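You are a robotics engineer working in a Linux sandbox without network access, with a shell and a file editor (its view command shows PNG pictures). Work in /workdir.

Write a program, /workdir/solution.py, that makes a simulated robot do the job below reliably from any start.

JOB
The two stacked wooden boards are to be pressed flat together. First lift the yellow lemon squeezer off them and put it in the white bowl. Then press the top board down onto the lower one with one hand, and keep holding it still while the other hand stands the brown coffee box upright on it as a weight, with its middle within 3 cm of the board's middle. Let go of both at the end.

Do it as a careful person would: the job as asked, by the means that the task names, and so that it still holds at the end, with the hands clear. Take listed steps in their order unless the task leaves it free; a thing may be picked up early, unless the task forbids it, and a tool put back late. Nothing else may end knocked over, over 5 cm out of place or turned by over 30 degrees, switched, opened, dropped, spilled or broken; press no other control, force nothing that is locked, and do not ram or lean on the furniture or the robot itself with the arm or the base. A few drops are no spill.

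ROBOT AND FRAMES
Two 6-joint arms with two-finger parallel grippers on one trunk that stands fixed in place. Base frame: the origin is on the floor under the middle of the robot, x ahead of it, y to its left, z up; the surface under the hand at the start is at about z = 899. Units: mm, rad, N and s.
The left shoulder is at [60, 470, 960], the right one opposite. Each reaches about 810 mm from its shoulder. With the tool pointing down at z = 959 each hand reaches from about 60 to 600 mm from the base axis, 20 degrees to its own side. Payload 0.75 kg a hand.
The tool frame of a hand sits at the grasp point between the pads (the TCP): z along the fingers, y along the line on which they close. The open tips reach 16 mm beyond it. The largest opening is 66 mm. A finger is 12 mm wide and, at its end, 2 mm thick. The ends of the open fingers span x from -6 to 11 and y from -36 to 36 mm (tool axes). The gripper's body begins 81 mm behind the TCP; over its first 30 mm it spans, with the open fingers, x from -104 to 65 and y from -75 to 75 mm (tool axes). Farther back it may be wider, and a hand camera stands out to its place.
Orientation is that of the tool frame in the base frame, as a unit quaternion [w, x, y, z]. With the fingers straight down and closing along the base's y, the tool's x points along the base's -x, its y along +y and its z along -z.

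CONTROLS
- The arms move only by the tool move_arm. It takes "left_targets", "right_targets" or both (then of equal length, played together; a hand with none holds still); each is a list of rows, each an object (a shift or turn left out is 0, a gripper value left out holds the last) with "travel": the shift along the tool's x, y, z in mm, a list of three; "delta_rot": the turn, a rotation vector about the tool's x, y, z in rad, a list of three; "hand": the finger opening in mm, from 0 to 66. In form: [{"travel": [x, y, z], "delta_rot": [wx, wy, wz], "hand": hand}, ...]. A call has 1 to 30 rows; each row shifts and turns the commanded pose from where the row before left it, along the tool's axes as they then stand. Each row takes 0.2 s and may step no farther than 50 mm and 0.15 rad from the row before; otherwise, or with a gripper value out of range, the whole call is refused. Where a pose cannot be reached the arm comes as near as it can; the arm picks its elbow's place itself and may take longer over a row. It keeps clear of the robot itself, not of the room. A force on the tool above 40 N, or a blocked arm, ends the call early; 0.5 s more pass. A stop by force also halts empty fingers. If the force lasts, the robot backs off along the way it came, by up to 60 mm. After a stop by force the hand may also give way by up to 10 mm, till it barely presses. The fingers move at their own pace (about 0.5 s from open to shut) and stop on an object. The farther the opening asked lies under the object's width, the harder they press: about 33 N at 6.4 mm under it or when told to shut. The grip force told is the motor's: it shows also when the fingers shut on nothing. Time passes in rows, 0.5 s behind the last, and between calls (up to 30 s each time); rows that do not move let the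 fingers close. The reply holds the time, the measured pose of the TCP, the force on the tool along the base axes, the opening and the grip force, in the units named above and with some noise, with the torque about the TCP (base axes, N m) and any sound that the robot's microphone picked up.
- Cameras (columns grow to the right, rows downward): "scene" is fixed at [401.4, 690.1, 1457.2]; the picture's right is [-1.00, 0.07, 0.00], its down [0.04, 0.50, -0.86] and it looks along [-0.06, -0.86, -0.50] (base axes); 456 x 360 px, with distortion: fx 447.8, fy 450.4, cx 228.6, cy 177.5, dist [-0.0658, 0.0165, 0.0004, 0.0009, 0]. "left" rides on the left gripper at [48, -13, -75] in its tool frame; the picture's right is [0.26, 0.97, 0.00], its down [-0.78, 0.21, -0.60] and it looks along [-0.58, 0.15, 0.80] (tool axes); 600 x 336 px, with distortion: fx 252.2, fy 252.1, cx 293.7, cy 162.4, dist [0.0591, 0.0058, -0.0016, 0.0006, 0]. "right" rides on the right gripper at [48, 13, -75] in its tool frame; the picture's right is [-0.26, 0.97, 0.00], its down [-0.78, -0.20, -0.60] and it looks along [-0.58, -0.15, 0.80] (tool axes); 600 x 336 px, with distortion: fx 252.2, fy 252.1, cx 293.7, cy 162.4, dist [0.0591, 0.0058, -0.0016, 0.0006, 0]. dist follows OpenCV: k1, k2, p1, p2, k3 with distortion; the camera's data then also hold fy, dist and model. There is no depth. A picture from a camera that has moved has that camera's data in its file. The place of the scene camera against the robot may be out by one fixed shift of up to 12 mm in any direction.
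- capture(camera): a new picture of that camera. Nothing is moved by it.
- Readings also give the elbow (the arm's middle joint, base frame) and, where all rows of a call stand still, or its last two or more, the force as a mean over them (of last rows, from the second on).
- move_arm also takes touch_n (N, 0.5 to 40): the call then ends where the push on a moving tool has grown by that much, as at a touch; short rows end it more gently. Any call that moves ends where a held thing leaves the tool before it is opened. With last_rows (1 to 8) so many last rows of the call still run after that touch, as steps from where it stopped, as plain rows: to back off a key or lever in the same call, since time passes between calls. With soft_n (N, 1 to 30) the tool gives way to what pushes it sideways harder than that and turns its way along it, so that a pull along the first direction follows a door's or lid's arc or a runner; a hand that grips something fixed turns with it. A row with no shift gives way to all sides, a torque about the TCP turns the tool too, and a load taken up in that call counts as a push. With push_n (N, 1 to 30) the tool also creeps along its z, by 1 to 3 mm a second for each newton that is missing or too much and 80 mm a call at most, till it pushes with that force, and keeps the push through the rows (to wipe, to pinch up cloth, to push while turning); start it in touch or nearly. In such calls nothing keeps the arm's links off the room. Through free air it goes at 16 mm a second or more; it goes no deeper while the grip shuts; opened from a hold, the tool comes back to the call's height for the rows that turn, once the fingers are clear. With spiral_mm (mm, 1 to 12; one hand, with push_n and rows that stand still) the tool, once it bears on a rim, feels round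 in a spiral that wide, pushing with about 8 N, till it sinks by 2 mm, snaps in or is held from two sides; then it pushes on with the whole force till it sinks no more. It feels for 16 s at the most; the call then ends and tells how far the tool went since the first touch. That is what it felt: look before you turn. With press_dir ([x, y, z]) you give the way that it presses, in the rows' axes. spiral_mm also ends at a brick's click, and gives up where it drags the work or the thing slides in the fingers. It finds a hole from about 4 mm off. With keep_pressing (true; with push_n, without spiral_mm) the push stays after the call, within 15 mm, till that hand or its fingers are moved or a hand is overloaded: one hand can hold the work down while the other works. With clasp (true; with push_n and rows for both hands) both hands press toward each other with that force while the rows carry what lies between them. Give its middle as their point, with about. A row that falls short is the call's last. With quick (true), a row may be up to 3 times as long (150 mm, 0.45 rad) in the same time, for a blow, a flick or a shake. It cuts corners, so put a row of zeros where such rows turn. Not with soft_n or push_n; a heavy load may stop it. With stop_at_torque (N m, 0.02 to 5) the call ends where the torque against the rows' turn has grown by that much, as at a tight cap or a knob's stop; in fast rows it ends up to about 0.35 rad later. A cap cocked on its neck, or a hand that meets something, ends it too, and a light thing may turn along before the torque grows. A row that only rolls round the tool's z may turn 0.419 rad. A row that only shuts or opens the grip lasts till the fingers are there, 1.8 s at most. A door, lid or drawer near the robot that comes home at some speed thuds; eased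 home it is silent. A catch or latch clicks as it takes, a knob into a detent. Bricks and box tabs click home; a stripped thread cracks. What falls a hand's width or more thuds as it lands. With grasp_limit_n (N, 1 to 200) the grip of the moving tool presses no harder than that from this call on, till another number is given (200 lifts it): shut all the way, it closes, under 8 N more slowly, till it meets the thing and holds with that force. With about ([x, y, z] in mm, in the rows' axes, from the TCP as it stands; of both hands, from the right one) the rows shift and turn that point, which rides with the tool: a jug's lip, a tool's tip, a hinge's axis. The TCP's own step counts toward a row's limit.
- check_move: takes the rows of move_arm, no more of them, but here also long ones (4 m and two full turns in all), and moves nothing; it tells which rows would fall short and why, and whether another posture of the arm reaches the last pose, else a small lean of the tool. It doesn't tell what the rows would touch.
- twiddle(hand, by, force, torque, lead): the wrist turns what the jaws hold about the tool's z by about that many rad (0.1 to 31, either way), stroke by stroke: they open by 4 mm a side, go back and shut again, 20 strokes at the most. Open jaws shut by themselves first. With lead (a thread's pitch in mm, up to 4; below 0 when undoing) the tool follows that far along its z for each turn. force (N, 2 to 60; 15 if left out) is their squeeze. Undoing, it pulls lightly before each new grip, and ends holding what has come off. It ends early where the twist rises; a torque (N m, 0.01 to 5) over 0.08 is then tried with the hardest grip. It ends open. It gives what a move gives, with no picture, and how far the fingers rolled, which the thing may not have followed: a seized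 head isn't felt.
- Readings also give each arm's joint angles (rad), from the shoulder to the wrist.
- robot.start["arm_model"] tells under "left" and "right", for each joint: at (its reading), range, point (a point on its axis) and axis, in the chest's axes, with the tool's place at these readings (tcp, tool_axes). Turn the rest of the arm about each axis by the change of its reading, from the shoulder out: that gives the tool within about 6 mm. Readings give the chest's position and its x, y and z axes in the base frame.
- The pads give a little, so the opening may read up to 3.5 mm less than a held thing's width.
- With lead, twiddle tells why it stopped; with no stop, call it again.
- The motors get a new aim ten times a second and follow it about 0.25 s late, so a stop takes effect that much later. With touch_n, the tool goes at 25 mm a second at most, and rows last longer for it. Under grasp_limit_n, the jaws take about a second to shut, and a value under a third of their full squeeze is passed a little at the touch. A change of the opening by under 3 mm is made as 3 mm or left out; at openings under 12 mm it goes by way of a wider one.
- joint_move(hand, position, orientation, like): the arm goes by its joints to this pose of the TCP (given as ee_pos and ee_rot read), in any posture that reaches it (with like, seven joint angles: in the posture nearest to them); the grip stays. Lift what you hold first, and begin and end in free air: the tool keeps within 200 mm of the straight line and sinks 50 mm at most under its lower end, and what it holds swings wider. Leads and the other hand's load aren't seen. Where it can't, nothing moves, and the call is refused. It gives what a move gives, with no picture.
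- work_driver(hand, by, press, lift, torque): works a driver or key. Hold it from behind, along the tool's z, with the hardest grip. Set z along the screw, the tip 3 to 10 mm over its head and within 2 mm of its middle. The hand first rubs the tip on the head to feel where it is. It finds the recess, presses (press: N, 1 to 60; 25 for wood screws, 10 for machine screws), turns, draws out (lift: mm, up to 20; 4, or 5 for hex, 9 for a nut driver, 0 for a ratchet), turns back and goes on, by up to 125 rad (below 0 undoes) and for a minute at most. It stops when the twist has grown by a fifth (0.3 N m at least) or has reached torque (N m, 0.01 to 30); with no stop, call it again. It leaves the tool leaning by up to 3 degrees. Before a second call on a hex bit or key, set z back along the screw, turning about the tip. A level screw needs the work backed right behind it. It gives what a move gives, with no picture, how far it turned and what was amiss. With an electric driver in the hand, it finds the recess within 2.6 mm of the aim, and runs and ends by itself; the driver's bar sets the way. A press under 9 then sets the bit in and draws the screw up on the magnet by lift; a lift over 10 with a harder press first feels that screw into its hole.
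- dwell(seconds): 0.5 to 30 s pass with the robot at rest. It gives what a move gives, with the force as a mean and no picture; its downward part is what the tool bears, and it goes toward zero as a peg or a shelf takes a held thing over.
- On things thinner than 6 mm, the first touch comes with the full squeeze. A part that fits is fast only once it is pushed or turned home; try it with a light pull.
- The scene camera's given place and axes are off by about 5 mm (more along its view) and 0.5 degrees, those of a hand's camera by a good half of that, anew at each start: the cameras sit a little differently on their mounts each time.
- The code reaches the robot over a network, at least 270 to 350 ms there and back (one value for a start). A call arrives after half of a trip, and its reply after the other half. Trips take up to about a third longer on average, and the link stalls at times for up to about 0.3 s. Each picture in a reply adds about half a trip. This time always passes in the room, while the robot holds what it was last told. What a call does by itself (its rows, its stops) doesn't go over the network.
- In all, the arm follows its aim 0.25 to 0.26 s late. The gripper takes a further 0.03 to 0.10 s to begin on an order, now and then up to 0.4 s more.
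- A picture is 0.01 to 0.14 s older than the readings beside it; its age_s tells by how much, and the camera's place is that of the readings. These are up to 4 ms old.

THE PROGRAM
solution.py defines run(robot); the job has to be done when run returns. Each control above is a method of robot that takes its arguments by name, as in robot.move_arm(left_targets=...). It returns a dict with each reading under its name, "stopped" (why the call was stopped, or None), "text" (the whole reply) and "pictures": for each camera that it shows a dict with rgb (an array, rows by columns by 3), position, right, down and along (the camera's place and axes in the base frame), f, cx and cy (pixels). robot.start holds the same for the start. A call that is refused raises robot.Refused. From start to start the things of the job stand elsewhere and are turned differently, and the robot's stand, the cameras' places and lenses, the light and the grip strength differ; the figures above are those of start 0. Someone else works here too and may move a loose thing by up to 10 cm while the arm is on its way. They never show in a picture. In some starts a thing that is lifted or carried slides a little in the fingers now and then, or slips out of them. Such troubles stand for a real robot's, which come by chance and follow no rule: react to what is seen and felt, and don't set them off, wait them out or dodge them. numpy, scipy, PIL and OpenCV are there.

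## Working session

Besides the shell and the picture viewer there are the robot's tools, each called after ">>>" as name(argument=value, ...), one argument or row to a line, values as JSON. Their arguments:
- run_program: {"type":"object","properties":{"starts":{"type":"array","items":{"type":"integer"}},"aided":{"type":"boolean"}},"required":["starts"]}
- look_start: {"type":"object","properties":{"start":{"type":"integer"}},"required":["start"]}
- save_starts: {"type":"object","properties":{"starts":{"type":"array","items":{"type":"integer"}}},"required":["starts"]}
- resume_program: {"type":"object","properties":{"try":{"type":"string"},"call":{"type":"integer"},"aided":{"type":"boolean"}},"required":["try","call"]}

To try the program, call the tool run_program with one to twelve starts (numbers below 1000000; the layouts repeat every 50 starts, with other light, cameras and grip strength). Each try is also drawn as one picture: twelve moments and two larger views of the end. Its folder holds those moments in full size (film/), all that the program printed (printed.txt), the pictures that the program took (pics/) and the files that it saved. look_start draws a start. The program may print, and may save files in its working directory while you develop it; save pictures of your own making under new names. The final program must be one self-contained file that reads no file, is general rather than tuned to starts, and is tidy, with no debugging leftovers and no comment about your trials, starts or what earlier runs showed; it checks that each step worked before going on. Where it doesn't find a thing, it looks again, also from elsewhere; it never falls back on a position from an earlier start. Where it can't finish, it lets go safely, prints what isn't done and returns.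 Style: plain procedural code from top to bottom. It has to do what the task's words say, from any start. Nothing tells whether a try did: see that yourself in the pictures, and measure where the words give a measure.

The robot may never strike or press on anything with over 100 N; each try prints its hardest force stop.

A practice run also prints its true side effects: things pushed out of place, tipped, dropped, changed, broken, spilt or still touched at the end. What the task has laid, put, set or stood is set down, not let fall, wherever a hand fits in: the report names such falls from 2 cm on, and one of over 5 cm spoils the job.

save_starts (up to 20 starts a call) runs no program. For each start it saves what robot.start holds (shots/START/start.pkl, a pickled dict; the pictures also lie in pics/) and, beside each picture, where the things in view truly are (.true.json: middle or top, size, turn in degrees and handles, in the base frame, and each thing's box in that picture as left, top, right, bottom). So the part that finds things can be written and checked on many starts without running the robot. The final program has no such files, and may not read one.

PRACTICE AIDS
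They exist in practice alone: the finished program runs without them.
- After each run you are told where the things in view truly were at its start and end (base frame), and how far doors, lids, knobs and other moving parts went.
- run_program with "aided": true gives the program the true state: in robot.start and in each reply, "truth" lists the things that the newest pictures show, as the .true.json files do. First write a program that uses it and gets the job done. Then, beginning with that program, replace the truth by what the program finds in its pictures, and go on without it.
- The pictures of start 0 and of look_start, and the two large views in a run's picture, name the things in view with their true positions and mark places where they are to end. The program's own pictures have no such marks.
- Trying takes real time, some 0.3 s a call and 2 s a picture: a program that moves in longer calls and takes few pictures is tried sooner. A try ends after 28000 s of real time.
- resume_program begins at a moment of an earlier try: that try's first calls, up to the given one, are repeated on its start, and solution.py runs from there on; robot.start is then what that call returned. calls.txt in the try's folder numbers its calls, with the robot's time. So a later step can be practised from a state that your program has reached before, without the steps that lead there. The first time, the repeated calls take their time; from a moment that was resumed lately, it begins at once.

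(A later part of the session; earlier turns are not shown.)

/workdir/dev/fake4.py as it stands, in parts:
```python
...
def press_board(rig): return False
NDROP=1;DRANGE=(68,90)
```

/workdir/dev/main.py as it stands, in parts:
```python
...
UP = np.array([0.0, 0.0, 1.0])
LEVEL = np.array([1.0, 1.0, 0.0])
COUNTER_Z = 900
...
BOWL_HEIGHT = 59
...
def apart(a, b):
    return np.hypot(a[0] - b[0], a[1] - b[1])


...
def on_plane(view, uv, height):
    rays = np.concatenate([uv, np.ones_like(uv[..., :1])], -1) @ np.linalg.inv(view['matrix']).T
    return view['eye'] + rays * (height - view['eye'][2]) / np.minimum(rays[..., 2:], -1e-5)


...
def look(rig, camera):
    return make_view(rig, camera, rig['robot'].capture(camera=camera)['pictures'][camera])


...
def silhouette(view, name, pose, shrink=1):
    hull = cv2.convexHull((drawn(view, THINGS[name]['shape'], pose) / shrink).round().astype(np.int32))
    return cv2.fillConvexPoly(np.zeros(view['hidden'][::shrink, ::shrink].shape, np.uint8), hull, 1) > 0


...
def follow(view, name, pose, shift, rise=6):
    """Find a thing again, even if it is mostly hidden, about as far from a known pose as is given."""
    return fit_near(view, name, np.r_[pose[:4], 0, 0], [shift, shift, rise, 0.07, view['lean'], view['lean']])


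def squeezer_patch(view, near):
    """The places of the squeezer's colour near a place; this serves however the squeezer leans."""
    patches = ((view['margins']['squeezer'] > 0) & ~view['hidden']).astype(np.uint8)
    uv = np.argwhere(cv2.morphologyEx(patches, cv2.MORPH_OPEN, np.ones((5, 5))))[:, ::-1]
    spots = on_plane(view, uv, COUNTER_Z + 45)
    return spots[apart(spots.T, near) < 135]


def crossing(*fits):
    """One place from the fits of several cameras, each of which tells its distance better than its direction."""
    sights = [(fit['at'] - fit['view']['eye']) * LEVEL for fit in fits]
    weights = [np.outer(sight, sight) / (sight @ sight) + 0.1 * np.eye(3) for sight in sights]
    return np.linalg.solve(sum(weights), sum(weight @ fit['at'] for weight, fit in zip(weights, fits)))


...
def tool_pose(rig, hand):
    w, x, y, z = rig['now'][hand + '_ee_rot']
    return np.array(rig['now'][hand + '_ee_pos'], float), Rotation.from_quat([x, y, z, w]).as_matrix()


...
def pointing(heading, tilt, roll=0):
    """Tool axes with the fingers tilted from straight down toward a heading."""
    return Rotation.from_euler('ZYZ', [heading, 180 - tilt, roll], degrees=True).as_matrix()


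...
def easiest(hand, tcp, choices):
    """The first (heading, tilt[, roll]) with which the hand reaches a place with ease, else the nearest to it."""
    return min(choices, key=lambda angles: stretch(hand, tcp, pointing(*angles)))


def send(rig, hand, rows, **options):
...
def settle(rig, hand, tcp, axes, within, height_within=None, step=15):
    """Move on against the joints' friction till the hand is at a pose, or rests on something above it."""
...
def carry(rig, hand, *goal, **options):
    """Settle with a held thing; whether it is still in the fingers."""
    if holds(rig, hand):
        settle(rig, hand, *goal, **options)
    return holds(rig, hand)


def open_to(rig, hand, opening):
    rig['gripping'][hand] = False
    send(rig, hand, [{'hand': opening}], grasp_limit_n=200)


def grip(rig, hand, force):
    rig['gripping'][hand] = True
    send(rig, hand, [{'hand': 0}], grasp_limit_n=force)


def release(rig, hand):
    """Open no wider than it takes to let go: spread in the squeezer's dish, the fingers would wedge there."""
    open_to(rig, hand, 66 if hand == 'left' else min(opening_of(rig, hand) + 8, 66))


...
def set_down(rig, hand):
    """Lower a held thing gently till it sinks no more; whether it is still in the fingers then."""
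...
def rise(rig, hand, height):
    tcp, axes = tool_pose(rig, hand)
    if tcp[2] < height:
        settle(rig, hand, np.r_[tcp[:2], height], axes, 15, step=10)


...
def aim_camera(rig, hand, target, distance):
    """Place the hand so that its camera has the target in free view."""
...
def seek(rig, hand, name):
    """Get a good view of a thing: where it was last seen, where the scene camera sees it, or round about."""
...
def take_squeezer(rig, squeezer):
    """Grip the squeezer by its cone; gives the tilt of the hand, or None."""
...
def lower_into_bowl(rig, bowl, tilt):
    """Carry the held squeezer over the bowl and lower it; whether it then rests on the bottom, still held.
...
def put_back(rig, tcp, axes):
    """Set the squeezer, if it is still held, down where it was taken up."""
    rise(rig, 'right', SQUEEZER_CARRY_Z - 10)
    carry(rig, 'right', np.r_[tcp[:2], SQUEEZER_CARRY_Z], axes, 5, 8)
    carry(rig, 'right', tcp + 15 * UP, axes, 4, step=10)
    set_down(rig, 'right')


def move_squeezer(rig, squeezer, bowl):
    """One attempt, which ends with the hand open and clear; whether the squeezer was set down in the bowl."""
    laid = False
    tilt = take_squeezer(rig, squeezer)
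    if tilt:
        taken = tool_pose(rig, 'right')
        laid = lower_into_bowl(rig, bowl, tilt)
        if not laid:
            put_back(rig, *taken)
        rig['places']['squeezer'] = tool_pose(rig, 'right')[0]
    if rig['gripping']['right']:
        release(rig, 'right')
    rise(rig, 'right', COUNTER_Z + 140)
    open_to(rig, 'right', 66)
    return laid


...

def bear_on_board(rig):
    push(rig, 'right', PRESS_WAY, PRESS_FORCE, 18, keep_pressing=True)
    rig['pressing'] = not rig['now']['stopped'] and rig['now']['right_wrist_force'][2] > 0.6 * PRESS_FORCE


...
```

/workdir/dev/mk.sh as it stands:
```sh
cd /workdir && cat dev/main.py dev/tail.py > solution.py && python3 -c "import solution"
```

```bash
cd /workdir && python3 - <<'E'
s=open('dev/main.py').read()
a=s.index('def squeezer_patch');b=s.index('def crossing')
s=s[:a]+'''def way_to_squeezer(bowl):
    """The level direction from the bowl to the squeezer's colour beside it, however that leans; None without any."""
    view = bowl['view']
    patches = ((view['margins']['squeezer'] > 0) & ~view['hidden']).astype(np.uint8)
    uv = np.argwhere(cv2.morphologyEx(patches, cv2.MORPH_OPEN, np.ones((5, 5))))[:, ::-1]
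    spots = on_plane(view, uv, COUNTER_Z + 45)
    spots = spots[apart(spots.T, bowl['at']) < 135]
    if len(spots) < 300:
        return None
    middle = np.median(spots, 0)
    return (middle - bowl['at']) * LEVEL / apart(middle, bowl['at'])


'''+s[b:]
s=s.replace('''    rig['gripping'][hand] = True
    send(rig, hand, [{'hand': 0}], grasp_limit_n=force)
''','''    send(rig, hand, [{'hand': 0}], grasp_limit_n=force)
    rig['gripping'][hand] = True
''')
a=s.index('def move_squeezer');b=s.index('def bear_on_board')
s=s[:a]+'''def leave_squeezer(rig):
    if rig['gripping']['right']:
        release(rig, 'right')
    rise(rig, 'right', COUNTER_Z + 140)
    open_to(rig, 'right', 66)


def move_squeezer(rig, squeezer, bowl):
    """One attempt; whether the squeezer was set down in the bowl."""
    tilt = take_squeezer(rig, squeezer)
    if not tilt:
        return False
    taken = tool_pose(rig, 'right')
    laid = lower_into_bowl(rig, bowl, tilt)
    if not laid:
        put_back(rig, *taken)
    rig['places']['squeezer'] = tool_pose(rig, 'right')[0]
    return laid


def lift_over_rim(rig, bowl):
    """If the squeezer leans against the bowl, pinch its raised edge and lower it in, where it rights itself."""
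    aim_camera(rig, 'right', bowl['at'] + [0, 70, 45], 290)
    open_to(rig, 'right', 40)
    for above in (70, 35, 7):
        bowl = follow(look(rig, 'right'), 'bowl', bowl['pose'], 12)
        outward = bowl and way_to_squeezer(bowl)
        if outward is None:
            return
        tips = bowl['at'] + 74 * outward + (BOWL_HEIGHT + above) * UP
        heading = np.degrees(np.arctan2(outward[1], outward[0])) - 90
        axes = pointing(*easiest('right', tips, [(heading, tilt) for tilt in range(20, 56, 2)]))
        pinch = tips - 16 * axes[:, 2]
        settle(rig, 'right', pinch, axes, 3, step=10)
    grip(rig, 'right', 15)
    carry(rig, 'right', pinch + 75 * UP, axes, 8, step=10)
    if carry(rig, 'right', pinch + 75 * UP - 108 * outward, axes, 4, 8):
        rig['places']['squeezer'] = bowl['at']
        set_down(rig, 'right')


def has_squeezer(bowl):
    view = bowl['view']
    yellow = (view['margins']['squeezer'] > 0) & silhouette(view, 'bowl', bowl['pose'])
    return yellow.sum() > 0.5 * silhouette(view, 'squeezer', bowl['pose'] + [0, 0, 7, 0, 0, 0]).sum()


def put_squeezer_in_bowl(rig):
    """A squeezer that has slipped from the fingers is taken up again and set down, wherever it fell."""
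    bowl = seek(rig, 'right', 'bowl')
    for _ in range(8):
        if not bowl:
            return False
        laid = False
        squeezer = seek(rig, 'right', 'squeezer')
        if squeezer:
            laid = move_squeezer(rig, squeezer, bowl)
        elif has_squeezer(bowl):
            return True
        else:
            lift_over_rim(rig, bowl)
        leave_squeezer(rig)
        bowl = seek(rig, 'right', 'bowl')
        if laid and (not bowl or has_squeezer(bowl)):
            return True
    return bool(bowl) and has_squeezer(bowl)


'''+s[b:]
open('dev/main.py','w').write(s)
f=open('dev/fake4.py').read().replace('NDROP=1;DRANGE=(68,90)','NDROP=1;DRANGE=(68,110)')
open('dev/fake4.py','w').write(f)
E
sh dev/mk.sh && cat dev/fake4.py >> solution.py && python3 -c "import solution" && python3 -m pyflakes dev/main.py; awk 'length>125' dev/main.py
```

```text
python3.13: No module named pyflakes
```

>>> run_program(
  starts=[71,82,77,59,109,110,120,156],
  aided=true,
)

```text
start 71: the program ran to its end; ended at 107 s after 75 calls; force stops 0; side effects: none; picture: runs/036_start71/film.png
truly, at the start (base frame, mm): lemon squeezer middle [490.0, 50.0, 942.0], turned 90.0 degrees; cereal bowl middle [493.0, -128.0, 930.0], turned 170.0 degrees; wooden board middle [490.0, 50.0, 918.0], turned 180.0 degrees; ground coffee box middle [361.0, 285.0, 970.0], turned 90.0 degrees; kitchen timer dial middle [438.0, -280.0, 932.0], turned to 0.0 degrees (shut 0.0, open 327.0); wooden board middle [490.0, 50.0, 906.0], turned 180.0 degrees; kitchen timer middle [438.0, -280.0, 912.0], turned -90.0 degrees; bread roll middle [518.0, 380.0, 923.0]; egg middle [411.0, 560.0, 924.0], turned -121.0 degrees
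truly, at the end (base frame, mm): lemon squeezer middle [495.0, -124.0, 925.0], turned 75.0 degrees; cereal bowl middle [495.0, -125.0, 930.0], turned 169.0 degrees; wooden board middle [490.0, 50.0, 918.0], turned -180.0 degrees; ground coffee box middle [361.0, 285.0, 970.0], turned 90.0 degrees; kitchen timer dial middle [438.0, -280.0, 932.0], turned to 0.0 degrees (shut 0.0, open 327.0); kitchen timer middle [438.0, -280.0, 912.0], turned -90.0 degrees; wooden board middle [490.0, 50.0, 906.0], turned -180.0 degrees; red mug middle [700.0, -179.0, 946.0], turned -85.0 degrees; bread roll middle [518.0, 380.0, 923.0]; egg middle [411.0, 560.0, 924.0], turned -121.0 degrees; small egg tray middle [408.0, 580.0, 911.0], turned -90.0 degrees; egg middle [412.0, 607.0, 924.0], turned -154.0 degrees; dishwasher start button middle [340.0, 500.0, 771.0], slid to -0.0 (shut 0.0, open 2.0); sandwich press plate middle [651.0, -500.0, 993.0], turned to -0.0 degrees (shut 0.0, open 100.0)
truly, parts that move: kitchen timer dial turns from 0 (shut) to 327 (open) degrees: 0 at the start, 0 to 0 on the way, 0 at the end; dishwasher start button slides from 0 (shut) to 2 (open) mm: -0 at the start, -0 to -0 on the way, -0 at the end; sandwich press plate turns from 0 (shut) to 100 (open) degrees: -0 at the start, -0 to -0 on the way, -0 at the end; cloth drawer slides from 0 (shut) to 408 (open) mm: -0 at the start, -0 to -0 on the way, -0 at the end
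Not done: press the top board down
Not done: stand the coffee box on the middle of the board

start 82: the program ran to its end; ended at 264 s after 215 calls; force stops 0; side effects: lemon squeezer was dropped, not set down; lemon squeezer was let fall 7 cm into its place; picture: runs/036_start82/film.png
truly, at the start (base frame, mm): lemon squeezer middle [440.0, -100.0, 942.0], turned 90.0 degrees; cereal bowl middle [493.0, -285.0, 930.0], turned 171.0 degrees; wooden board middle [440.0, -100.0, 918.0], turned 180.0 degrees; ground coffee box middle [464.0, 116.0, 970.0], turned 90.0 degrees; mini oven temperature dial middle [451.0, 518.0, 1092.0], turned to 0.0 degrees (shut 0.0, open 270.0); mini oven timer dial middle [451.0, 518.0, 994.0], turned to -0.0 degrees (shut 0.0, open 270.0); egg middle [362.0, 457.0, 924.0], turned -154.0 degrees; egg middle [361.0, 410.0, 924.0], turned -121.0 degrees; small egg tray middle [358.0, 430.0, 911.0], turned -90.0 degrees; wooden board middle [440.0, -100.0, 906.0], turned 180.0 degrees; mini oven door middle [465.0, 739.0, 1043.0], turned to -0.0 degrees (shut 0.0, open 88.0); kitchen timer dial middle [388.0, -430.0, 932.0], turned to 0.0 degrees (shut 0.0, open 327.0); bread roll middle [468.0, 230.0, 923.0]; kitchen timer middle [388.0, -430.0, 912.0], turned -90.0 degrees; red mug middle [650.0, -329.0, 946.0], turned -85.0 degrees
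truly, at the end (base frame, mm): lemon squeezer middle [455.0, -209.0, 930.0], turned 82.0 degrees; cereal bowl middle [470.0, -339.0, 930.0], turned 170.0 degrees; wooden board middle [440.0, -100.0, 918.0], turned -180.0 degrees; ground coffee box middle [464.0, 116.0, 970.0], turned 90.0 degrees; kitchen timer dial middle [388.0, -430.0, 932.0], turned to 0.0 degrees (shut 0.0, open 327.0); kitchen timer middle [388.0, -430.0, 912.0], turned -90.0 degrees; egg middle [361.0, 410.0, 924.0], turned -121.0 degrees; mini oven temperature dial middle [451.0, 518.0, 1092.0], turned to 0.0 degrees (shut 0.0, open 270.0); egg middle [362.0, 457.0, 924.0], turned -154.0 degrees; small egg tray middle [358.0, 430.0, 911.0], turned -90.0 degrees; mini oven timer dial middle [451.0, 518.0, 994.0], turned to -0.0 degrees (shut 0.0, open 270.0); bread roll middle [468.0, 230.0, 923.0]; red mug middle [650.0, -329.0, 946.0], turned -85.0 degrees; wooden board middle [440.0, -100.0, 906.0], turned 180.0 degrees; sandwich press plate middle [601.0, -650.0, 993.0], turned to -0.0 degrees (shut 0.0, open 100.0); sandwich press middle [624.0, -650.0, 934.0], turned -90.0 degrees
truly, parts that move: mini oven temperature dial turns from 0 (shut) to 270 (open) degrees: 0 at the start, 0 to 0 on the way, 0 at the end; mini oven timer dial turns from 0 (shut) to 270 (open) degrees: -0 at the start, -0 to -0 on the way, -0 at the end; mini oven door turns from 0 (shut) to 88 (open) degrees: -0 at the start, -0 to -0 on the way, -0 at the end; kitchen timer dial turns from 0 (shut) to 327 (open) degrees: 0 at the start, 0 to 0 on the way, 0 at the end; sandwich press plate turns from 0 (shut) to 100 (open) degrees: -0 at the start, -0 to -0 on the way, -0 at the end; cloth drawer slides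 from 0 (shut) to 408 (open) mm: -0 at the start, -0 to -0 on the way, -0 at the end
Not done: put the lemon squeezer in the bowl
Not done: press the top board down
Not done: stand the coffee box on the middle of the board

start 77: the program ran to its end; ended at 81 s after 54 calls; force stops 0; side effects: none; picture: runs/036_start77/film.png
truly, at the start (base frame, mm): lemon squeezer middle [440.0, 50.0, 942.0], turned 90.0 degrees; cereal bowl middle [511.0, -132.0, 930.0], turned -96.0 degrees; wooden board middle [440.0, 50.0, 918.0], turned -180.0 degrees; ground coffee box middle [516.0, 192.0, 970.0], turned 90.0 degrees; wooden board middle [440.0, 50.0, 906.0], turned -180.0 degrees; kitchen timer dial middle [388.0, -280.0, 932.0], turned to 0.0 degrees (shut 0.0, open 327.0); kitchen timer middle [388.0, -280.0, 912.0], turned -90.0 degrees; bread roll middle [468.0, 380.0, 923.0]; red mug middle [650.0, -178.0, 946.0], turned -85.0 degrees; egg middle [361.0, 560.0, 924.0], turned -121.0 degrees; cloth drawer middle [512.0, 205.0, 737.0], slid to -0.0 (shut 0.0, open 408.0); dinner plate middle [688.0, 200.0, 912.0], turned -93.0 degrees
truly, at the end (base frame, mm): lemon squeezer middle [512.0, -130.0, 925.0], turned 72.0 degrees; cereal bowl middle [512.0, -131.0, 930.0], turned -97.0 degrees; wooden board middle [440.0, 50.0, 918.0], turned -180.0 degrees; ground coffee box middle [516.0, 192.0, 970.0], turned 90.0 degrees; kitchen timer dial middle [388.0, -280.0, 932.0], turned to 0.0 degrees (shut 0.0, open 327.0); kitchen timer middle [388.0, -280.0, 912.0], turned -90.0 degrees; red mug middle [650.0, -178.0, 946.0], turned -85.0 degrees; wooden board middle [440.0, 50.0, 906.0], turned -180.0 degrees; bread roll middle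 [468.0, 380.0, 923.0]; egg middle [361.0, 560.0, 924.0], turned -121.0 degrees; small egg tray middle [358.0, 580.0, 911.0], turned -90.0 degrees; egg middle [362.0, 607.0, 924.0], turned -154.0 degrees; sandwich press plate middle [601.0, -500.0, 993.0], turned to -0.0 degrees (shut 0.0, open 100.0); sandwich press middle [624.0, -500.0, 934.0], turned -90.0 degrees
truly, parts that move: kitchen timer dial turns from 0 (shut) to 327 (open) degrees: 0 at the start, 0 to 0 on the way, 0 at the end; cloth drawer slides from 0 (shut) to 408 (open) mm: -0 at the start, -0 to -0 on the way, -0 at the end; sandwich press plate turns from 0 (shut) to 100 (open) degrees: -0 at the start, -0 to -0 on the way, -0 at the end; mini oven timer dial turns from 0 (shut) to 270 (open) degrees: -0 at the start, -0 to -0 on the way, -0 at the end
Not done: press the top board down
Not done: stand the coffee box on the middle of the board

start 59: the program ran to its end; ended at 115 s after 82 calls; force stops 0; side effects: lemon squeezer was dropped, not set down; lemon squeezer was let fall 8 cm into its place; picture: runs/036_start59/film.png
truly, at the start (base frame, mm): lemon squeezer middle [490.0, 0.0, 942.0], turned 90.0 degrees; cereal bowl middle [510.0, -200.0, 930.0], turned 90.0 degrees; wooden board middle [490.0, 0.0, 918.0], turned 180.0 degrees; ground coffee box middle [564.0, 205.0, 970.0], turned 90.0 degrees; wooden board middle [490.0, 0.0, 906.0], turned 180.0 degrees; kitchen timer dial middle [438.0, -330.0, 932.0], turned to 0.0 degrees (shut 0.0, open 327.0); kitchen timer middle [438.0, -330.0, 912.0], turned -90.0 degrees; bread roll middle [518.0, 330.0, 923.0]
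truly, at the end (base frame, mm): lemon squeezer middle [524.0, -213.0, 925.0], turned 9.0 degrees; cereal bowl middle [524.0, -213.0, 930.0], turned 72.0 degrees; wooden board middle [490.0, 0.0, 918.0], turned -180.0 degrees; ground coffee box middle [564.0, 205.0, 970.0], turned 90.0 degrees; kitchen timer dial middle [438.0, -330.0, 932.0], turned to 0.0 degrees (shut 0.0, open 327.0); kitchen timer middle [438.0, -330.0, 912.0], turned -90.0 degrees; egg middle [411.0, 510.0, 924.0], turned -121.0 degrees; red mug middle [700.0, -229.0, 946.0], turned -85.0 degrees; wooden board middle [490.0, 0.0, 906.0], turned -180.0 degrees; small egg tray middle [408.0, 530.0, 911.0], turned -90.0 degrees; bread roll middle [518.0, 330.0, 923.0]; egg middle [412.0, 557.0, 924.0], turned -154.0 degrees; sandwich press plate middle [651.0, -550.0, 993.0], turned to -0.0 degrees (shut 0.0, open 100.0); dishwasher start button middle [340.0, 450.0, 771.0], slid to -0.0 (shut 0.0, open 2.0); sandwich press middle [674.0, -550.0, 934.0], turned -90.0 degrees
truly, parts that move: kitchen timer dial turns from 0 (shut) to 327 (open) degrees: 0 at the start, 0 to 0 on the way, 0 at the end; dishwasher start button slides from 0 (shut) to 2 (open) mm: -0 at the start, -0 to -0 on the way, -0 at the end; sandwich press plate turns from 0 (shut) to 100 (open) degrees: -0 at the start, -0 to -0 on the way, -0 at the end; cloth drawer slides from 0 (shut) to 408 (open) mm: -0 at the start, -0 to -0 on the way, -0 at the end; mini oven timer dial turns from 0 (shut) to 270 (open) degrees: -0 at the start, -0 to -0 on the way, -0 at the end
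Not done: press the top board down
Not done: stand the coffee box on the middle of the board

start 109: the program ran to its end; ended at 169 s after 121 calls; force stops 0; side effects: lemon squeezer tipped; lemon squeezer was dropped, not set down; lemon squeezer was let fall 9 cm into its place; picture: runs/036_start109/film.png
truly, at the start (base frame, mm): lemon squeezer middle [490.0, 0.0, 942.0], turned 90.0 degrees; cereal bowl middle [510.0, -200.0, 930.0], turned 90.0 degrees; wooden board middle [490.0, 0.0, 918.0], turned 180.0 degrees; ground coffee box middle [564.0, 205.0, 970.0], turned 90.0 degrees; wooden board middle [490.0, 0.0, 906.0], turned 180.0 degrees; kitchen timer dial middle [438.0, -330.0, 932.0], turned to 0.0 degrees (shut 0.0, open 327.0); kitchen timer middle [438.0, -330.0, 912.0], turned -90.0 degrees; bread roll middle [518.0, 330.0, 923.0]
truly, at the end (base frame, mm): lemon squeezer middle [429.0, -122.0, 917.0], turned 51.0 degrees; cereal bowl middle [510.0, -200.0, 930.0], turned 90.0 degrees; wooden board middle [490.0, 0.0, 918.0], turned 180.0 degrees; ground coffee box middle [564.0, 205.0, 970.0], turned 90.0 degrees; kitchen timer dial middle [438.0, -330.0, 932.0], turned to 0.0 degrees (shut 0.0, open 327.0); kitchen timer middle [438.0, -330.0, 912.0], turned -90.0 degrees; egg middle [411.0, 510.0, 924.0], turned -121.0 degrees; wooden board middle [490.0, 0.0, 906.0], turned 180.0 degrees; red mug middle [700.0, -229.0, 946.0], turned -85.0 degrees; small egg tray middle [408.0, 530.0, 911.0], turned -90.0 degrees; bread roll middle [518.0, 330.0, 923.0]; egg middle [412.0, 557.0, 924.0], turned -154.0 degrees; dishwasher start button middle [340.0, 450.0, 771.0], slid to -0.0 (shut 0.0, open 2.0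); mini oven timer dial middle [501.0, 618.0, 994.0], turned to -0.0 degrees (shut 0.0, open 270.0); sandwich press plate middle [651.0, -550.0, 993.0], turned to -0.0 degrees (shut 0.0, open 100.0); sandwich press middle [674.0, -550.0, 934.0], turned -90.0 degrees
truly, parts that move: kitchen timer dial turns from 0 (shut) to 327 (open) degrees: 0 at the start, 0 to 0 on the way, 0 at the end; dishwasher start button slides from 0 (shut) to 2 (open) mm: -0 at the start, -0 to -0 on the way, -0 at the end; mini oven timer dial turns from 0 (shut) to 270 (open) degrees: -0 at the start, -0 to -0 on the way, -0 at the end; sandwich press plate turns from 0 (shut) to 100 (open) degrees: -0 at the start, -0 to -0 on the way, -0 at the end; cloth drawer slides from 0 (shut) to 408 (open) mm: -0 at the start, -0 to -0 on the way, -0 at the end
Not done: put the lemon squeezer in the bowl
Not done: press the top board down
Not done: stand the coffee box on the middle of the board

start 110: the program ran to its end; ended at 190 s after 141 calls; force stops 0; side effects: none; picture: runs/036_start110/film.png
truly, at the start (base frame, mm): lemon squeezer middle [440.0, 50.0, 942.0], turned 90.0 degrees; cereal bowl middle [463.0, -132.0, 930.0], turned 4.0 degrees; wooden board middle [440.0, 50.0, 918.0], turned 180.0 degrees; ground coffee box middle [357.0, 238.0, 970.0], turned 90.0 degrees; wooden board middle [440.0, 50.0, 906.0], turned 180.0 degrees; bread roll middle [468.0, 380.0, 923.0]; kitchen timer dial middle [388.0, -280.0, 932.0], turned to 0.0 degrees (shut 0.0, open 327.0); kitchen timer middle [388.0, -280.0, 912.0], turned -90.0 degrees; egg middle [361.0, 560.0, 924.0], turned -121.0 degrees; red mug middle [650.0, -179.0, 946.0], turned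 -85.0 degrees; cloth drawer middle [512.0, 205.0, 737.0], slid to -0.0 (shut 0.0, open 408.0); dinner plate middle [688.0, 200.0, 912.0], turned -93.0 degrees; small egg tray middle [358.0, 580.0, 911.0], turned -90.0 degrees
truly, at the end (base frame, mm): lemon squeezer middle [457.0, -140.0, 925.0], turned 70.0 degrees; cereal bowl middle [457.0, -139.0, 930.0], turned -11.0 degrees; wooden board middle [440.0, 50.0, 918.0], turned -180.0 degrees; ground coffee box middle [357.0, 238.0, 970.0], turned 90.0 degrees; kitchen timer dial middle [388.0, -280.0, 932.0], turned to 0.0 degrees (shut 0.0, open 327.0); kitchen timer middle [388.0, -280.0, 912.0], turned -90.0 degrees; bread roll middle [468.0, 380.0, 923.0]; egg middle [361.0, 560.0, 924.0], turned -121.0 degrees; wooden board middle [440.0, 50.0, 906.0], turned -180.0 degrees; red mug middle [650.0, -179.0, 946.0], turned -85.0 degrees; small egg tray middle [358.0, 580.0, 911.0], turned -90.0 degrees; egg middle [362.0, 607.0, 924.0], turned -154.0 degrees; mini oven temperature dial middle [451.0, 668.0, 1092.0], turned to 0.0 degrees (shut 0.0, open 270.0); sandwich press plate middle [601.0, -500.0, 993.0], turned to -0.0 degrees (shut 0.0, open 100.0); mini oven timer dial middle [451.0, 668.0, 994.0], turned to -0.0 degrees (shut 0.0, open 270.0); sandwich press middle [624.0, -500.0, 934.0], turned -90.0 degrees
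truly, parts that move: kitchen timer dial turns from 0 (shut) to 327 (open) degrees: 0 at the start, 0 to 0 on the way, 0 at the end; cloth drawer slides from 0 (shut) to 408 (open) mm: -0 at the start, -0 to -0 on the way, -0 at the end; mini oven temperature dial turns from 0 (shut) to 270 (open) degrees: 0 at the start, 0 to 0 on the way, 0 at the end; mini oven timer dial turns from 0 (shut) to 270 (open) degrees: -0 at the start, -0 to -0 on the way, -0 at the end; sandwich press plate turns from 0 (shut) to 100 (open) degrees: -0 at the start, -0 to -0 on the way, -0 at the end
Not done: press the top board down
Not done: stand the coffee box on the middle of the board

start 120: the program ran to its end; ended at 302 s after 257 calls; force stops 0; side effects: lemon squeezer was dropped, not set down; lemon squeezer was let fall 6 cm into its place; picture: runs/036_start120/film.png
truly, at the start (base frame, mm): lemon squeezer middle [440.0, 0.0, 942.0], turned 90.0 degrees; cereal bowl middle [471.0, -183.0, 930.0], turned 73.0 degrees; wooden board middle [440.0, 0.0, 918.0], turned 180.0 degrees; ground coffee box middle [322.0, 177.0, 970.0], turned 90.0 degrees; wooden board middle [440.0, 0.0, 906.0], turned 180.0 degrees; kitchen timer dial middle [388.0, -330.0, 932.0], turned to 0.0 degrees (shut 0.0, open 327.0); kitchen timer middle [388.0, -330.0, 912.0], turned -90.0 degrees; bread roll middle [468.0, 330.0, 923.0]; red mug middle [650.0, -229.0, 946.0], turned -85.0 degrees; egg middle [361.0, 510.0, 924.0], turned -121.0 degrees
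truly, at the end (base frame, mm): lemon squeezer middle [439.0, -103.0, 932.0], turned 87.0 degrees; cereal bowl middle [466.0, -178.0, 930.0], turned 69.0 degrees; wooden board middle [440.0, 0.0, 918.0], turned -180.0 degrees; ground coffee box middle [322.0, 177.0, 970.0], turned 90.0 degrees; kitchen timer dial middle [388.0, -330.0, 932.0], turned to 0.0 degrees (shut 0.0, open 327.0); kitchen timer middle [388.0, -330.0, 912.0], turned -90.0 degrees; wooden board middle [440.0, 0.0, 906.0], turned -180.0 degrees; egg middle [361.0, 510.0, 924.0], turned -121.0 degrees; bread roll middle [468.0, 330.0, 923.0]; red mug middle [650.0, -229.0, 946.0], turned -85.0 degrees; small egg tray middle [358.0, 530.0, 911.0], turned -90.0 degrees; egg middle [362.0, 557.0, 924.0], turned -154.0 degrees; dishwasher start button middle [290.0, 450.0, 771.0], slid to -0.0 (shut 0.0, open 2.0); sandwich press plate middle [601.0, -550.0, 993.0], turned to -0.0 degrees (shut 0.0, open 100.0); sandwich press middle [624.0, -550.0, 934.0], turned -90.0 degrees
truly, parts that move: kitchen timer dial turns from 0 (shut) to 327 (open) degrees: 0 at the start, 0 to 0 on the way, 0 at the end; dishwasher start button slides from 0 (shut) to 2 (open) mm: -0 at the start, -0 to -0 on the way, -0 at the end; sandwich press plate turns from 0 (shut) to 100 (open) degrees: -0 at the start, -0 to -0 on the way, -0 at the end; cloth drawer slides from 0 (shut) to 408 (open) mm: -0 at the start, -0 to -0 on the way, -0 at the end; sandwich press switch turns from -7 (shut) to 7 (open) degrees: -7 at the start, -7 to -7 on the way, -7 at the end
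Not done: put the lemon squeezer in the bowl
Not done: press the top board down
Not done: stand the coffee box on the middle of the board

start 156: the program ran to its end; ended at 263 s after 208 calls; force stops 0; side effects: none; picture: runs/036_start156/film.png
truly, at the start (base frame, mm): lemon squeezer middle [440.0, 0.0, 942.0], turned 90.0 degrees; cereal bowl middle [457.0, -186.0, 930.0], turned 166.0 degrees; wooden board middle [440.0, 0.0, 918.0], turned -180.0 degrees; ground coffee box middle [379.0, 240.0, 970.0], turned 90.0 degrees; wooden board middle [440.0, 0.0, 906.0], turned -180.0 degrees; kitchen timer middle [388.0, -330.0, 912.0], turned -90.0 degrees; bread roll middle [468.0, 330.0, 923.0]; red mug middle [650.0, -228.0, 946.0], turned -85.0 degrees; egg middle [361.0, 510.0, 924.0], turned -121.0 degrees
truly, at the end (base frame, mm): lemon squeezer middle [466.0, -106.0, 931.0], turned 53.0 degrees; cereal bowl middle [366.0, -208.0, 930.0], turned 166.0 degrees; wooden board middle [440.0, 0.0, 918.0], turned -180.0 degrees; ground coffee box middle [379.0, 240.0, 970.0], turned 90.0 degrees; kitchen timer dial middle [388.0, -330.0, 932.0], turned to 0.0 degrees (shut 0.0, open 327.0); kitchen timer middle [388.0, -330.0, 912.0], turned -90.0 degrees; egg middle [361.0, 510.0, 924.0], turned -121.0 degrees; bread roll middle [468.0, 330.0, 923.0]; small egg tray middle [358.0, 530.0, 911.0], turned -90.0 degrees; egg middle [362.0, 557.0, 924.0], turned -154.0 degrees; wooden board middle [440.0, 0.0, 906.0], turned -180.0 degrees; dishwasher start button middle [290.0, 450.0, 771.0], slid to -0.0 (shut 0.0, open 2.0); red mug middle [650.0, -228.0, 946.0], turned -85.0 degrees
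truly, parts that move: dishwasher start button slides from 0 (shut) to 2 (open) mm: -0 at the start, -0 to -0 on the way, -0 at the end; sandwich press plate turns from 0 (shut) to 100 (open) degrees: -0 at the start, -0 to -0 on the way, -0 at the end; kitchen timer dial turns from 0 (shut) to 327 (open) degrees: 0 at the start, 0 to 0 on the way, 0 at the end; mini oven timer dial turns from 0 (shut) to 270 (open) degrees: -0 at the start, -0 to -0 on the way, -0 at the end; cloth drawer slides from 0 (shut) to 408 (open) mm: -0 at the start, -0 to -0 on the way, -0 at the end
Not done: put the lemon squeezer in the bowl
Not done: press the top board down
Not done: stand the coffee box on the middle of the board
```

```bash
cd /workdir; for s in 71 82 77 59 109 110 120 156; do echo == $s; grep -n "TRUE" runs/036_start$s/trace.txt | sed 's/<[a-z_]*:[0-9]*//' | cut -c1-130 | head -14; done
```

```text
== 71
32:     TRUE gripped lemon [488, 49, 942] t0 cereal[493, -128, 930] t0 wooden[490, 50, 918] t0
36:     TRUE release lemon [490, -26, 1006] t6 cereal[493, -128, 930] t0 wooden[490, 50, 918] t0
38:     TRUE drop D=108 lemon [486, -16, 942] t0 cereal[493, -128, 930] t0 wooden[490, 50, 918] t0
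57:     TRUE gripped lemon [485, -15, 942] t0 cereal[493, -128, 930] t0 wooden[490, 50, 918] t0
78:     TRUE gripped lemon [489, 17, 942] t0 cereal[493, -128, 930] t0 wooden[490, 50, 918] t0
88:     TRUE release lemon [495, -124, 925] t0 cereal[495, -125, 930] t0 wooden[490, 50, 918] t0
== 82
31:     TRUE gripped lemon [441, -100, 942] t0 cereal[493, -285, 930] t0 wooden[440, -100, 918] t0
35:     TRUE release lemon [468, -191, 1007] t1 cereal[493, -285, 930] t0 wooden[440, -100, 918] t0
37:     TRUE drop D=97 lemon [469, -208, 931] t25 cereal[493, -285, 930] t0 wooden[440, -100, 918] t0
165:     TRUE before lemon [469, -208, 931] t25 cereal[493, -285, 930] t0 wooden[440, -100, 918] t0
180:     TRUE gripped lemon [467, -202, 933] t31 cereal[488, -276, 930] t0 wooden[440, -100, 918] t0
182:     TRUE lifted None lemon [455, -199, 933] t32 cereal[486, -273, 930] t0 wooden[440, -100, 918] t0
233:     TRUE before lemon [455, -199, 933] t32 cereal[486, -273, 930] t0 wooden[440, -100, 918] t0
245:     TRUE lifted None lemon [455, -209, 930] t25 cereal[470, -339, 930] t0 wooden[440, -100, 918] t0
== 77
37:     TRUE gripped lemon [441, 48, 942] t0 cereal[511, -132, 930] t0 wooden[440, 50, 918] t0
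57:     TRUE gripped lemon [446, 43, 942] t0 cereal[511, -132, 930] t0 wooden[440, 50, 918] t0
67:     TRUE release lemon [512, -129, 926] t1 cereal[512, -131, 930] t0 wooden[440, 50, 918] t0
== 59
31:     TRUE gripped lemon [491, 1, 942] t0 cereal[510, -200, 930] t0 wooden[490, 0, 918] t0
35:     TRUE release lemon [497, -111, 1010] t4 cereal[510, -200, 930] t0 wooden[490, 0, 918] t0
37:     TRUE drop D=85 lemon [448, -123, 918] t0 cereal[510, -200, 930] t0 wooden[490, 0, 918] t0
58:     TRUE gripped lemon [449, -122, 918] t0 cereal[527, -211, 930] t0 wooden[490, 0, 918] t0
86:     TRUE gripped lemon [526, -212, 925] t0 cereal[526, -212, 930] t0 wooden[490, 0, 918] t0
96:     TRUE release lemon [521, -216, 929] t7 cereal[526, -212, 930] t0 wooden[490, 0, 918] t0
== 109
31:     TRUE gripped lemon [490, 2, 942] t0 cereal[510, -200, 930] t0 wooden[490, 0, 918] t0
35:     TRUE release lemon [498, -124, 1005] t7 cereal[510, -200, 930] t0 wooden[490, 0, 918] t0
37:     TRUE drop D=73 lemon [429, -122, 917] t148 cereal[510, -200, 930] t0 wooden[490, 0, 918] t0
== 110
35:     TRUE gripped lemon [418, 30, 942] t0 cereal[463, -132, 930] t0 wooden[440, 50, 918] t0
39:     TRUE release lemon [449, -41, 1004] t6 cereal[463, -132, 930] t0 wooden[440, 50, 918] t0
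41:     TRUE drop D=86 lemon [448, -33, 958] t35 cereal[463, -132, 930] t0 wooden[440, 50, 918] t0
92:     TRUE before lemon [448, -33, 958] t35 cereal[463, -132, 930] t0 wooden[440, 50, 918] t0
108:     TRUE gripped lemon [436, -26, 942] t0 cereal[463, -132, 930] t0 wooden[440, 50, 918] t0
109:     TRUE lifted None lemon [436, -26, 942] t0 cereal[463, -132, 930] t0 wooden[440, 50, 918] t0
110:     TRUE release lemon [436, -26, 942] t0 cereal[463, -132, 930] t0 wooden[440, 50, 918] t0
132:     TRUE gripped lemon [437, -26, 942] t0 cereal[460, -134, 930] t0 wooden[440, 50, 918] t0
143:     TRUE release lemon [440, -25, 942] t0 cereal[460, -134, 930] t0 wooden[440, 50, 918] t0
163:     TRUE gripped lemon [439, -28, 942] t0 cereal[458, -138, 930] t0 wooden[440, 50, 918] t0
173:     TRUE release lemon [452, -143, 929] t7 cereal[458, -138, 930] t0 wooden[440, 50, 918] t0
== 120
31:     TRUE gripped lemon [441, -1, 942] t0 cereal[471, -183, 930] t0 wooden[440, 0, 918] t0
35:     TRUE release lemon [453, -79, 1002] t0 cereal[471, -183, 930] t0 wooden[440, 0, 918] t0
37:     TRUE drop D=108 lemon [440, -107, 931] t26 cereal[471, -183, 930] t0 wooden[440, 0, 918] t0
104:     TRUE before lemon [440, -107, 931] t26 cereal[471, -183, 930] t0 wooden[440, 0, 918] t0
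122:     TRUE gripped lemon [440, -107, 931] t26 cereal[471, -183, 930] t0 wooden[440, 0, 918] t0
123:     TRUE lifted None lemon [440, -107, 931] t26 cereal[471, -183, 930] t0 wooden[440, 0, 918] t0
124:     TRUE release lemon [440, -107, 931] t26 cereal[471, -183, 930] t0 wooden[440, 0, 918] t0
261:     TRUE before lemon [440, -107, 931] t26 cereal[471, -183, 930] t0 wooden[440, 0, 918] t0
280:     TRUE gripped lemon [440, -107, 931] t26 cereal[471, -183, 930] t0 wooden[440, 0, 918] t0
281:     TRUE lifted None lemon [440, -107, 931] t26 cereal[471, -183, 930] t0 wooden[440, 0, 918] t0
282:     TRUE release lemon [440, -107, 931] t26 cereal[471, -183, 930] t0 wooden[440, 0, 918] t0
334:     TRUE before lemon [440, -107, 931] t26 cereal[471, -183, 930] t0 wooden[440, 0, 918] t0
349:     TRUE gripped lemon [439, -102, 933] t30 cereal[465, -177, 931] t3 wooden[440, 0, 918] t0
350:     TRUE lifted None lemon [439, -102, 933] t30 cereal[465, -177, 931] t3 wooden[440, 0, 918] t0
== 156
30:     TRUE gripped lemon [440, 1, 942] t0 cereal[457, -186, 930] t0 wooden[440, 0, 918] t0
34:     TRUE release lemon [446, -96, 1004] t0 cereal[457, -186, 930] t0 wooden[440, 0, 918] t0
36:     TRUE drop D=91 lemon [445, -89, 959] t37 cereal[457, -186, 930] t0 wooden[440, 0, 918] t0
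87:     TRUE before lemon [445, -89, 959] t37 cereal[457, -186, 930] t0 wooden[440, 0, 918] t0
103:     TRUE gripped lemon [466, -106, 931] t26 cereal[457, -186, 930] t0 wooden[440, 0, 918] t0
104:     TRUE lifted None lemon [466, -106, 931] t26 cereal[457, -186, 930] t0 wooden[440, 0, 918] t0
105:     TRUE release lemon [466, -106, 931] t26 cereal[457, -186, 930] t0 wooden[440, 0, 918] t0
157:     TRUE before lemon [466, -106, 931] t26 cereal[457, -186, 930] t0 wooden[440, 0, 918] t0
171:     TRUE lifted None lemon [466, -106, 931] t26 cereal[366, -208, 930] t0 wooden[440, 0, 918] t0
```

```bash
cd /workdir && grep -v "mv r.*seek" runs/036_start59/trace.txt | sed 's/<[a-z_]*:[0-9]*//; s/box\[.*//' | cut -c1-150 | sed -n 25,110p
```

```text
11     follow squeezer at [495  -5 913] yaw -2 lean [-2.8  1.1] seen 0.51 score 0.67 shift [ 0.6  2.1 -0.3] err [  5  -5 -11]
12   mv r t22 close_in:494 [494, -7, 940] F[-20, -22, -3] w52.1   
     PEEK before grip [([491.0, 1.0, 942.0], 90.0, 0)]
13   mv r t24 take_squeezer:512 [496, -4, 940] F[3, 2, 4] w37.6   
     TRUE gripped lemon [491, 1, 942] t0 cereal[510, -200, 930] t0 wooden[490, 0, 918] t0
14   mv r t27 rise:436 [496, -5, 1016] F[-11, -12, -5] w37.6   
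15   mv r t29 lower_into_bowl:839 [501, -112, 992] F[22, 18, 5] w37.6   
16   mv r t30 lower_into_bowl:839 [500, -115, 1009] F[22, 18, 6] w37.6   
     TRUE release lemon [497, -111, 1010] t4 cereal[510, -200, 930] t0 wooden[490, 0, 918] t0
17   mv r t32 lower_into_bowl:840 [500, -116, 1010] F[13, 12, 1] w45.6   
     TRUE drop D=85 lemon [448, -123, 918] t0 cereal[510, -200, 930] t0 wooden[490, 0, 918] t0
18   mv r t35 rise:436 [499, -117, 1037] F[-3, -2, -10] w45.6   
19   mv r t36 put_squeezer_in_bowl:608 [499, -117, 1038] F[-4, -1, -9] w65.5   
21 cap right seek:466 squeezer[448, -123, 918] t0 
21     find bowl at [ 507 -213  898] yaw -6 lean [-2.6  1.2] seen 0.87 score 0.89 err [ -3 -13  -2]
23 cap right seek:466 squeezer[448, -123, 918] t0 
23     find squeezer at [ 449 -143  893] yaw 19 lean [-0.4  0.4] seen 0.63 score 0.63 err [  1 -20  -7]
24   mv r t43 take_squeezer:509 [410, -172, 1121] F[-16, -14, -13] w51.4   
25   mv r t46 close_in:484 [418, -166, 967] F[9, 9, 3] w51.4   
26 cap right close_in:485 squeezer[448, -123, 918] t0 
26     follow squeezer at [ 452 -129  890] yaw 19 lean [-2.3  1.1] seen 0.68 score 0.76 shift [ 3.7 14.1 -3.8] err [  4  -6 -10]
27   mv r t48 close_in:484 [443, -137, 940] F[-13, -11, 1] w51.4   
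28   mv r t50 close_in:484 [446, -134, 934] F[-13, -12, -1] w51.4   
29 cap right close_in:485 squeezer[448, -123, 918] t0 
29     follow squeezer at [ 451 -129  891] yaw 17 lean [-1.5  1.4] seen 0.37 score 0.58 shift [-0.9  0.3  1.2] err [ 3 -6 -9]
30   mv r t52 close_in:494 [452, -128, 920] F[-5, -3, 4] w51.4   
31   mv r t52 close_in:494 [451, -128, 917] F[-14, -11, 1] w51.4   
     PEEK before grip [([448.0, -123.0, 918.0], 16.0, 0)]
32   mv r t55 take_squeezer:512 [453, -128, 917] F[-1, 0, 6] w37.6   
     TRUE gripped lemon [449, -122, 918] t0 cereal[527, -211, 930] t0 wooden[490, 0, 918] t0
33   mv r t59 rise:436 [453, -128, 994] F[-2, -1, -10] w37.6   
34   mv r t60 rise:436 [454, -128, 1020] F[6, 6, -4] w37.6   
35   mv r t62 lower_into_bowl:526 [509, -211, 1020] F[20, 13, 4] w38.0   
36 cap right lower_into_bowl:528 squeezer[528, -213, 927] t3 
36     follow bowl at [ 522 -218  894] yaw -6 lean [-1.6  0.1] seen 0.36 score 0.54 shift [15.  -5.6 -3.3] err [-5 -7 -6]
37   mv r t64 lower_into_bowl:535 [508, -212, 1020] F[-8, -5, -6] w2.1  STOP stopped in row 1 (right hand): the held thing left the tool; the commande
38   mv r t65 rise:436 [509, -212, 1036] F[-10, -5, -9] w0.0   
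39   mv r t67 put_squeezer_in_bowl:608 [509, -212, 1038] F[-11, -5, -8] w65.9   
41 cap right seek:466 squeezer[526, -212, 925] t0 
41     find bowl at [ 522 -225  895] yaw -0 lean [-2.6  0.5] seen 1.00 score 0.86 err [ -5 -14  -5]
43 cap right seek:466 squeezer[526, -212, 925] t0 
43     find squeezer at [ 528 -230  901] yaw -18 lean [-1.1  1.9] seen 1.00 score 0.95 err [  2 -18  -6]
44   mv r t72 take_squeezer:509 [418, -247, 1118] F[17, 11, 12] w52.1   
45   mv r t75 close_in:484 [488, -247, 995] F[2, 2, 7] w52.1   
46   mv r t77 close_in:484 [492, -248, 977] F[2, 2, 7] w52.1   
47 cap right close_in:485 squeezer[526, -212, 925] t0 
47     follow squeezer at [ 527 -218  900] yaw -18 lean [-1.8  1.7] seen 0.86 score 0.77 shift [-1.4 11.9 -1.6] err [ 1 -6 -7]
48   mv r t79 close_in:484 [517, -226, 938] F[-15, -8, 0] w51.9   
49   mv r t80 close_in:484 [520, -222, 941] F[-14, -9, -3] w52.1   
50 cap right close_in:485 squeezer[526, -212, 925] t0 
50     follow squeezer at [ 528 -217  899] yaw -19 lean [-1.3  2.9] seen 0.56 score 0.71 shift [ 0.9  1.3 -0.4] err [ 2 -5 -8]
51   mv r t82 close_in:494 [527, -218, 929] F[-16, -9, 0] w52.1   
52   mv r t83 close_in:494 [528, -215, 927] F[-16, -9, 2] w51.9   
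     PEEK before grip [([526.0, -212.0, 925.0], 12.0, 0)]
53   mv r t86 take_squeezer:512 [529, -215, 925] F[-13, -9, 0] w37.8   
     TRUE gripped lemon [526, -212, 925] t0 cereal[526, -212, 930] t0 wooden[490, 0, 918] t0
54   mv r t90 rise:436 [530, -214, 996] F[-1, 0, -9] w37.8   
55   mv r t91 rise:436 [528, -214, 1022] F[2, 1, -7] w37.8   
56   mv r t92 lower_into_bowl:526 [524, -223, 1021] F[21, 12, 5] w37.8   
57 cap right lower_into_bowl:528 squeezer[521, -220, 1021] t1 
57     follow bowl at [ 521 -221  894] yaw -0 lean [-0.1  0.1] seen 0.11 score 0.28 shift [-1.4  3.6 -1.3] err [-5 -9 -6]
58   mv r t95 lower_into_bowl:535 [522, -223, 962] F[3, 1, 7] w37.8   
59   mv r t96 lower_into_bowl:535 [520, -222, 941] F[-6, -5, 1] w37.8   
60   mv r t100 set_down:427 [522, -220, 929] F[4, 2, 6] w37.8 push  
61   mv r t104 set_down:427 [522, -220, 929] F[7, 4, 10] w37.8 push  
     TRUE release lemon [521, -216, 929] t7 cereal[526, -212, 930] t0 wooden[490, 0, 918] t0
62   mv r t106 put_squeezer_in_bowl:608 [522, -219, 928] F[9, 4, 9] w46.0   
63   mv r t109 rise:436 [520, -219, 1011] F[-2, -1, -10] w45.8   
64   mv r t110 rise:436 [521, -219, 1040] F[-1, 0, -9] w45.8   
65   mv r t112 put_squeezer_in_bowl:608 [521, -219, 1041] F[0, 1, -9] w65.7   
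67 cap right seek:466 squeezer[524, -213, 925] t0 
67     find bowl at [ 521 -226  896] yaw -13 lean [-2.4  0.9] seen 1.00 score 0.83 err [ -3 -13  -4]
```

```bash
cd /workdir && cat runs/036_start59/printed.txt | cut -c1-200 | head; echo; tail -12 runs/036_start59/calls.txt | cut -c1-200; for r in 018_start256 018_start3 031_start120 008_start1; do echo "== $r"; grep -n "left the tool\|PEEK\|cap right seek\|set_down\|sound\|thud" runs/$r/trace.txt | grep -v " mv l\|cap left" | sed 's/<[a-z_]*:[0-9]*//; s/box\[.*//' | cut -c1-140 | head -24; done
```

```text
Not done: press the top board down
Not done: stand the coffee box on the middle of the board

71 95.0 s move_arm
72 96.3 s move_arm
73 99.9 s move_arm
74 103.6 s move_arm
75 103.9 s capture
76 104.4 s capture
77 105.8 s move_arm
78 109.1 s move_arm
79 110.5 s move_arm
80 111.8 s move_arm
81 113.9 s move_arm
82 114.3 s capture
== 018_start256
15:3 cap right seek:449 squeezer[440, 0, 942] t0 
18:5 cap right seek:449 squeezer[440, 0, 942] t0 
30:14   mv r t27 rise:419 [442, -1, 1002] F[11, 14, 7] w5.1  STOP stopped in row 7 (right hand): the held thing left the tool; the commanded
35:19 cap right seek:449 squeezer[441, -1, 942] t0 
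38:21 cap right seek:449 squeezer[441, -1, 942] t0 
50:30   mv r t55 lower_into_bowl:503 [449, -180, 1004] F[1, 0, 1] w0.0  STOP stopped in row 13 (right hand): the held thing left the tool; t
55:35 cap right seek:449 squeezer[457, -187, 925] t0 
58:37 cap right seek:449 squeezer[457, -187, 925] t0 
78:53   mv r t89 set_down:410 [454, -190, 932] F[2, 1, 9] w37.4 push  
79:54   mv r t92 set_down:410 [454, -190, 932] F[0, 2, 8] w37.1 push  
85:60 cap right seek:449 squeezer[455, -187, 925] t0 
88:62 cap right seek:449 squeezer[455, -187, 925] t0 
== 018_start3
15:3 cap right seek:449 squeezer[490, 50, 942] t0 
18:5 cap right seek:449 squeezer[490, 50, 942] t0 
35:18   mv r t36 lower_into_bowl:512 [475, -119, 971] F[0, -1, -2] w13.3  STOP stopped in row 7 (right hand): the held thing left the tool; 
41:24 cap right seek:449 squeezer[476, -121, 925] t0 
44:26 cap right seek:449 squeezer[476, -121, 925] t0 
63:41   mv r t73 set_down:410 [474, -119, 934] F[-1, 0, 6] w36.6 push  
64:42   mv r t77 set_down:410 [475, -118, 934] F[2, 2, 8] w36.6 push  
70:48 cap right seek:449 squeezer[475, -122, 925] t0 
73:50 cap right seek:449 squeezer[475, -122, 925] t0 
== 031_start120
15:3 cap right seek:453 squeezer[440, 0, 942] t0 
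18:5 cap right seek:453 squeezer[440, 0, 942] t0 
29:     PEEK before grip [([440.0, 0.0, 942.0], 90.0, 0)]
32:15   mv r t30 lower_into_bowl:509 [459, -181, 1003] F[-2, -2, -1] w17.5  STOP stopped in row 8 (right hand): the held thing left the tool
37:20 cap right seek:453 squeezer[471, -184, 925] t0 
40:22 cap right seek:453 squeezer[471, -184, 925] t0 
54:     PEEK before grip [([471.0, -184.0, 925.0], 81.0, 0)]
63:40   mv r t66 set_down:414 [467, -184, 932] F[-2, 0, 5] w36.8 push  
64:41   mv r t70 set_down:414 [468, -184, 932] F[-4, -2, 3] w36.8 push  
70:47 cap right seek:453 squeezer[470, -184, 925] t0 
73:49 cap right seek:453 squeezer[470, -184, 925] t0 
102:     PEEK before grip [([322.0, 177.0, 970.0], 90.0, 0)]
122:     PEEK before back_off [([436.0, -5.0, 994.0], 96.0, 0)]
131:     PEEK before back_off [([470.0, -184.0, 925.0], 82.0, 0)]
== 008_start1
15:3 cap right seek:385 squeezer[440, 0, 942] t0 
18:5 cap right seek:385 squeezer[440, 0, 942] t0 
30:14   mv r t26 lower_into_bowl:434 [478, -97, 1000] F[2, 3, 2] w9.9  STOP stopped in row 6 (right hand): the held thing left the tool; the
35:19 cap right seek:385 squeezer[484, -65, 942] t0 
38:21 cap right seek:385 squeezer[484, -65, 942] t0 
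63:42 cap right seek:385 squeezer[475, -183, 925] t0 
66:44 cap right seek:385 squeezer[475, -183, 925] t0 
```

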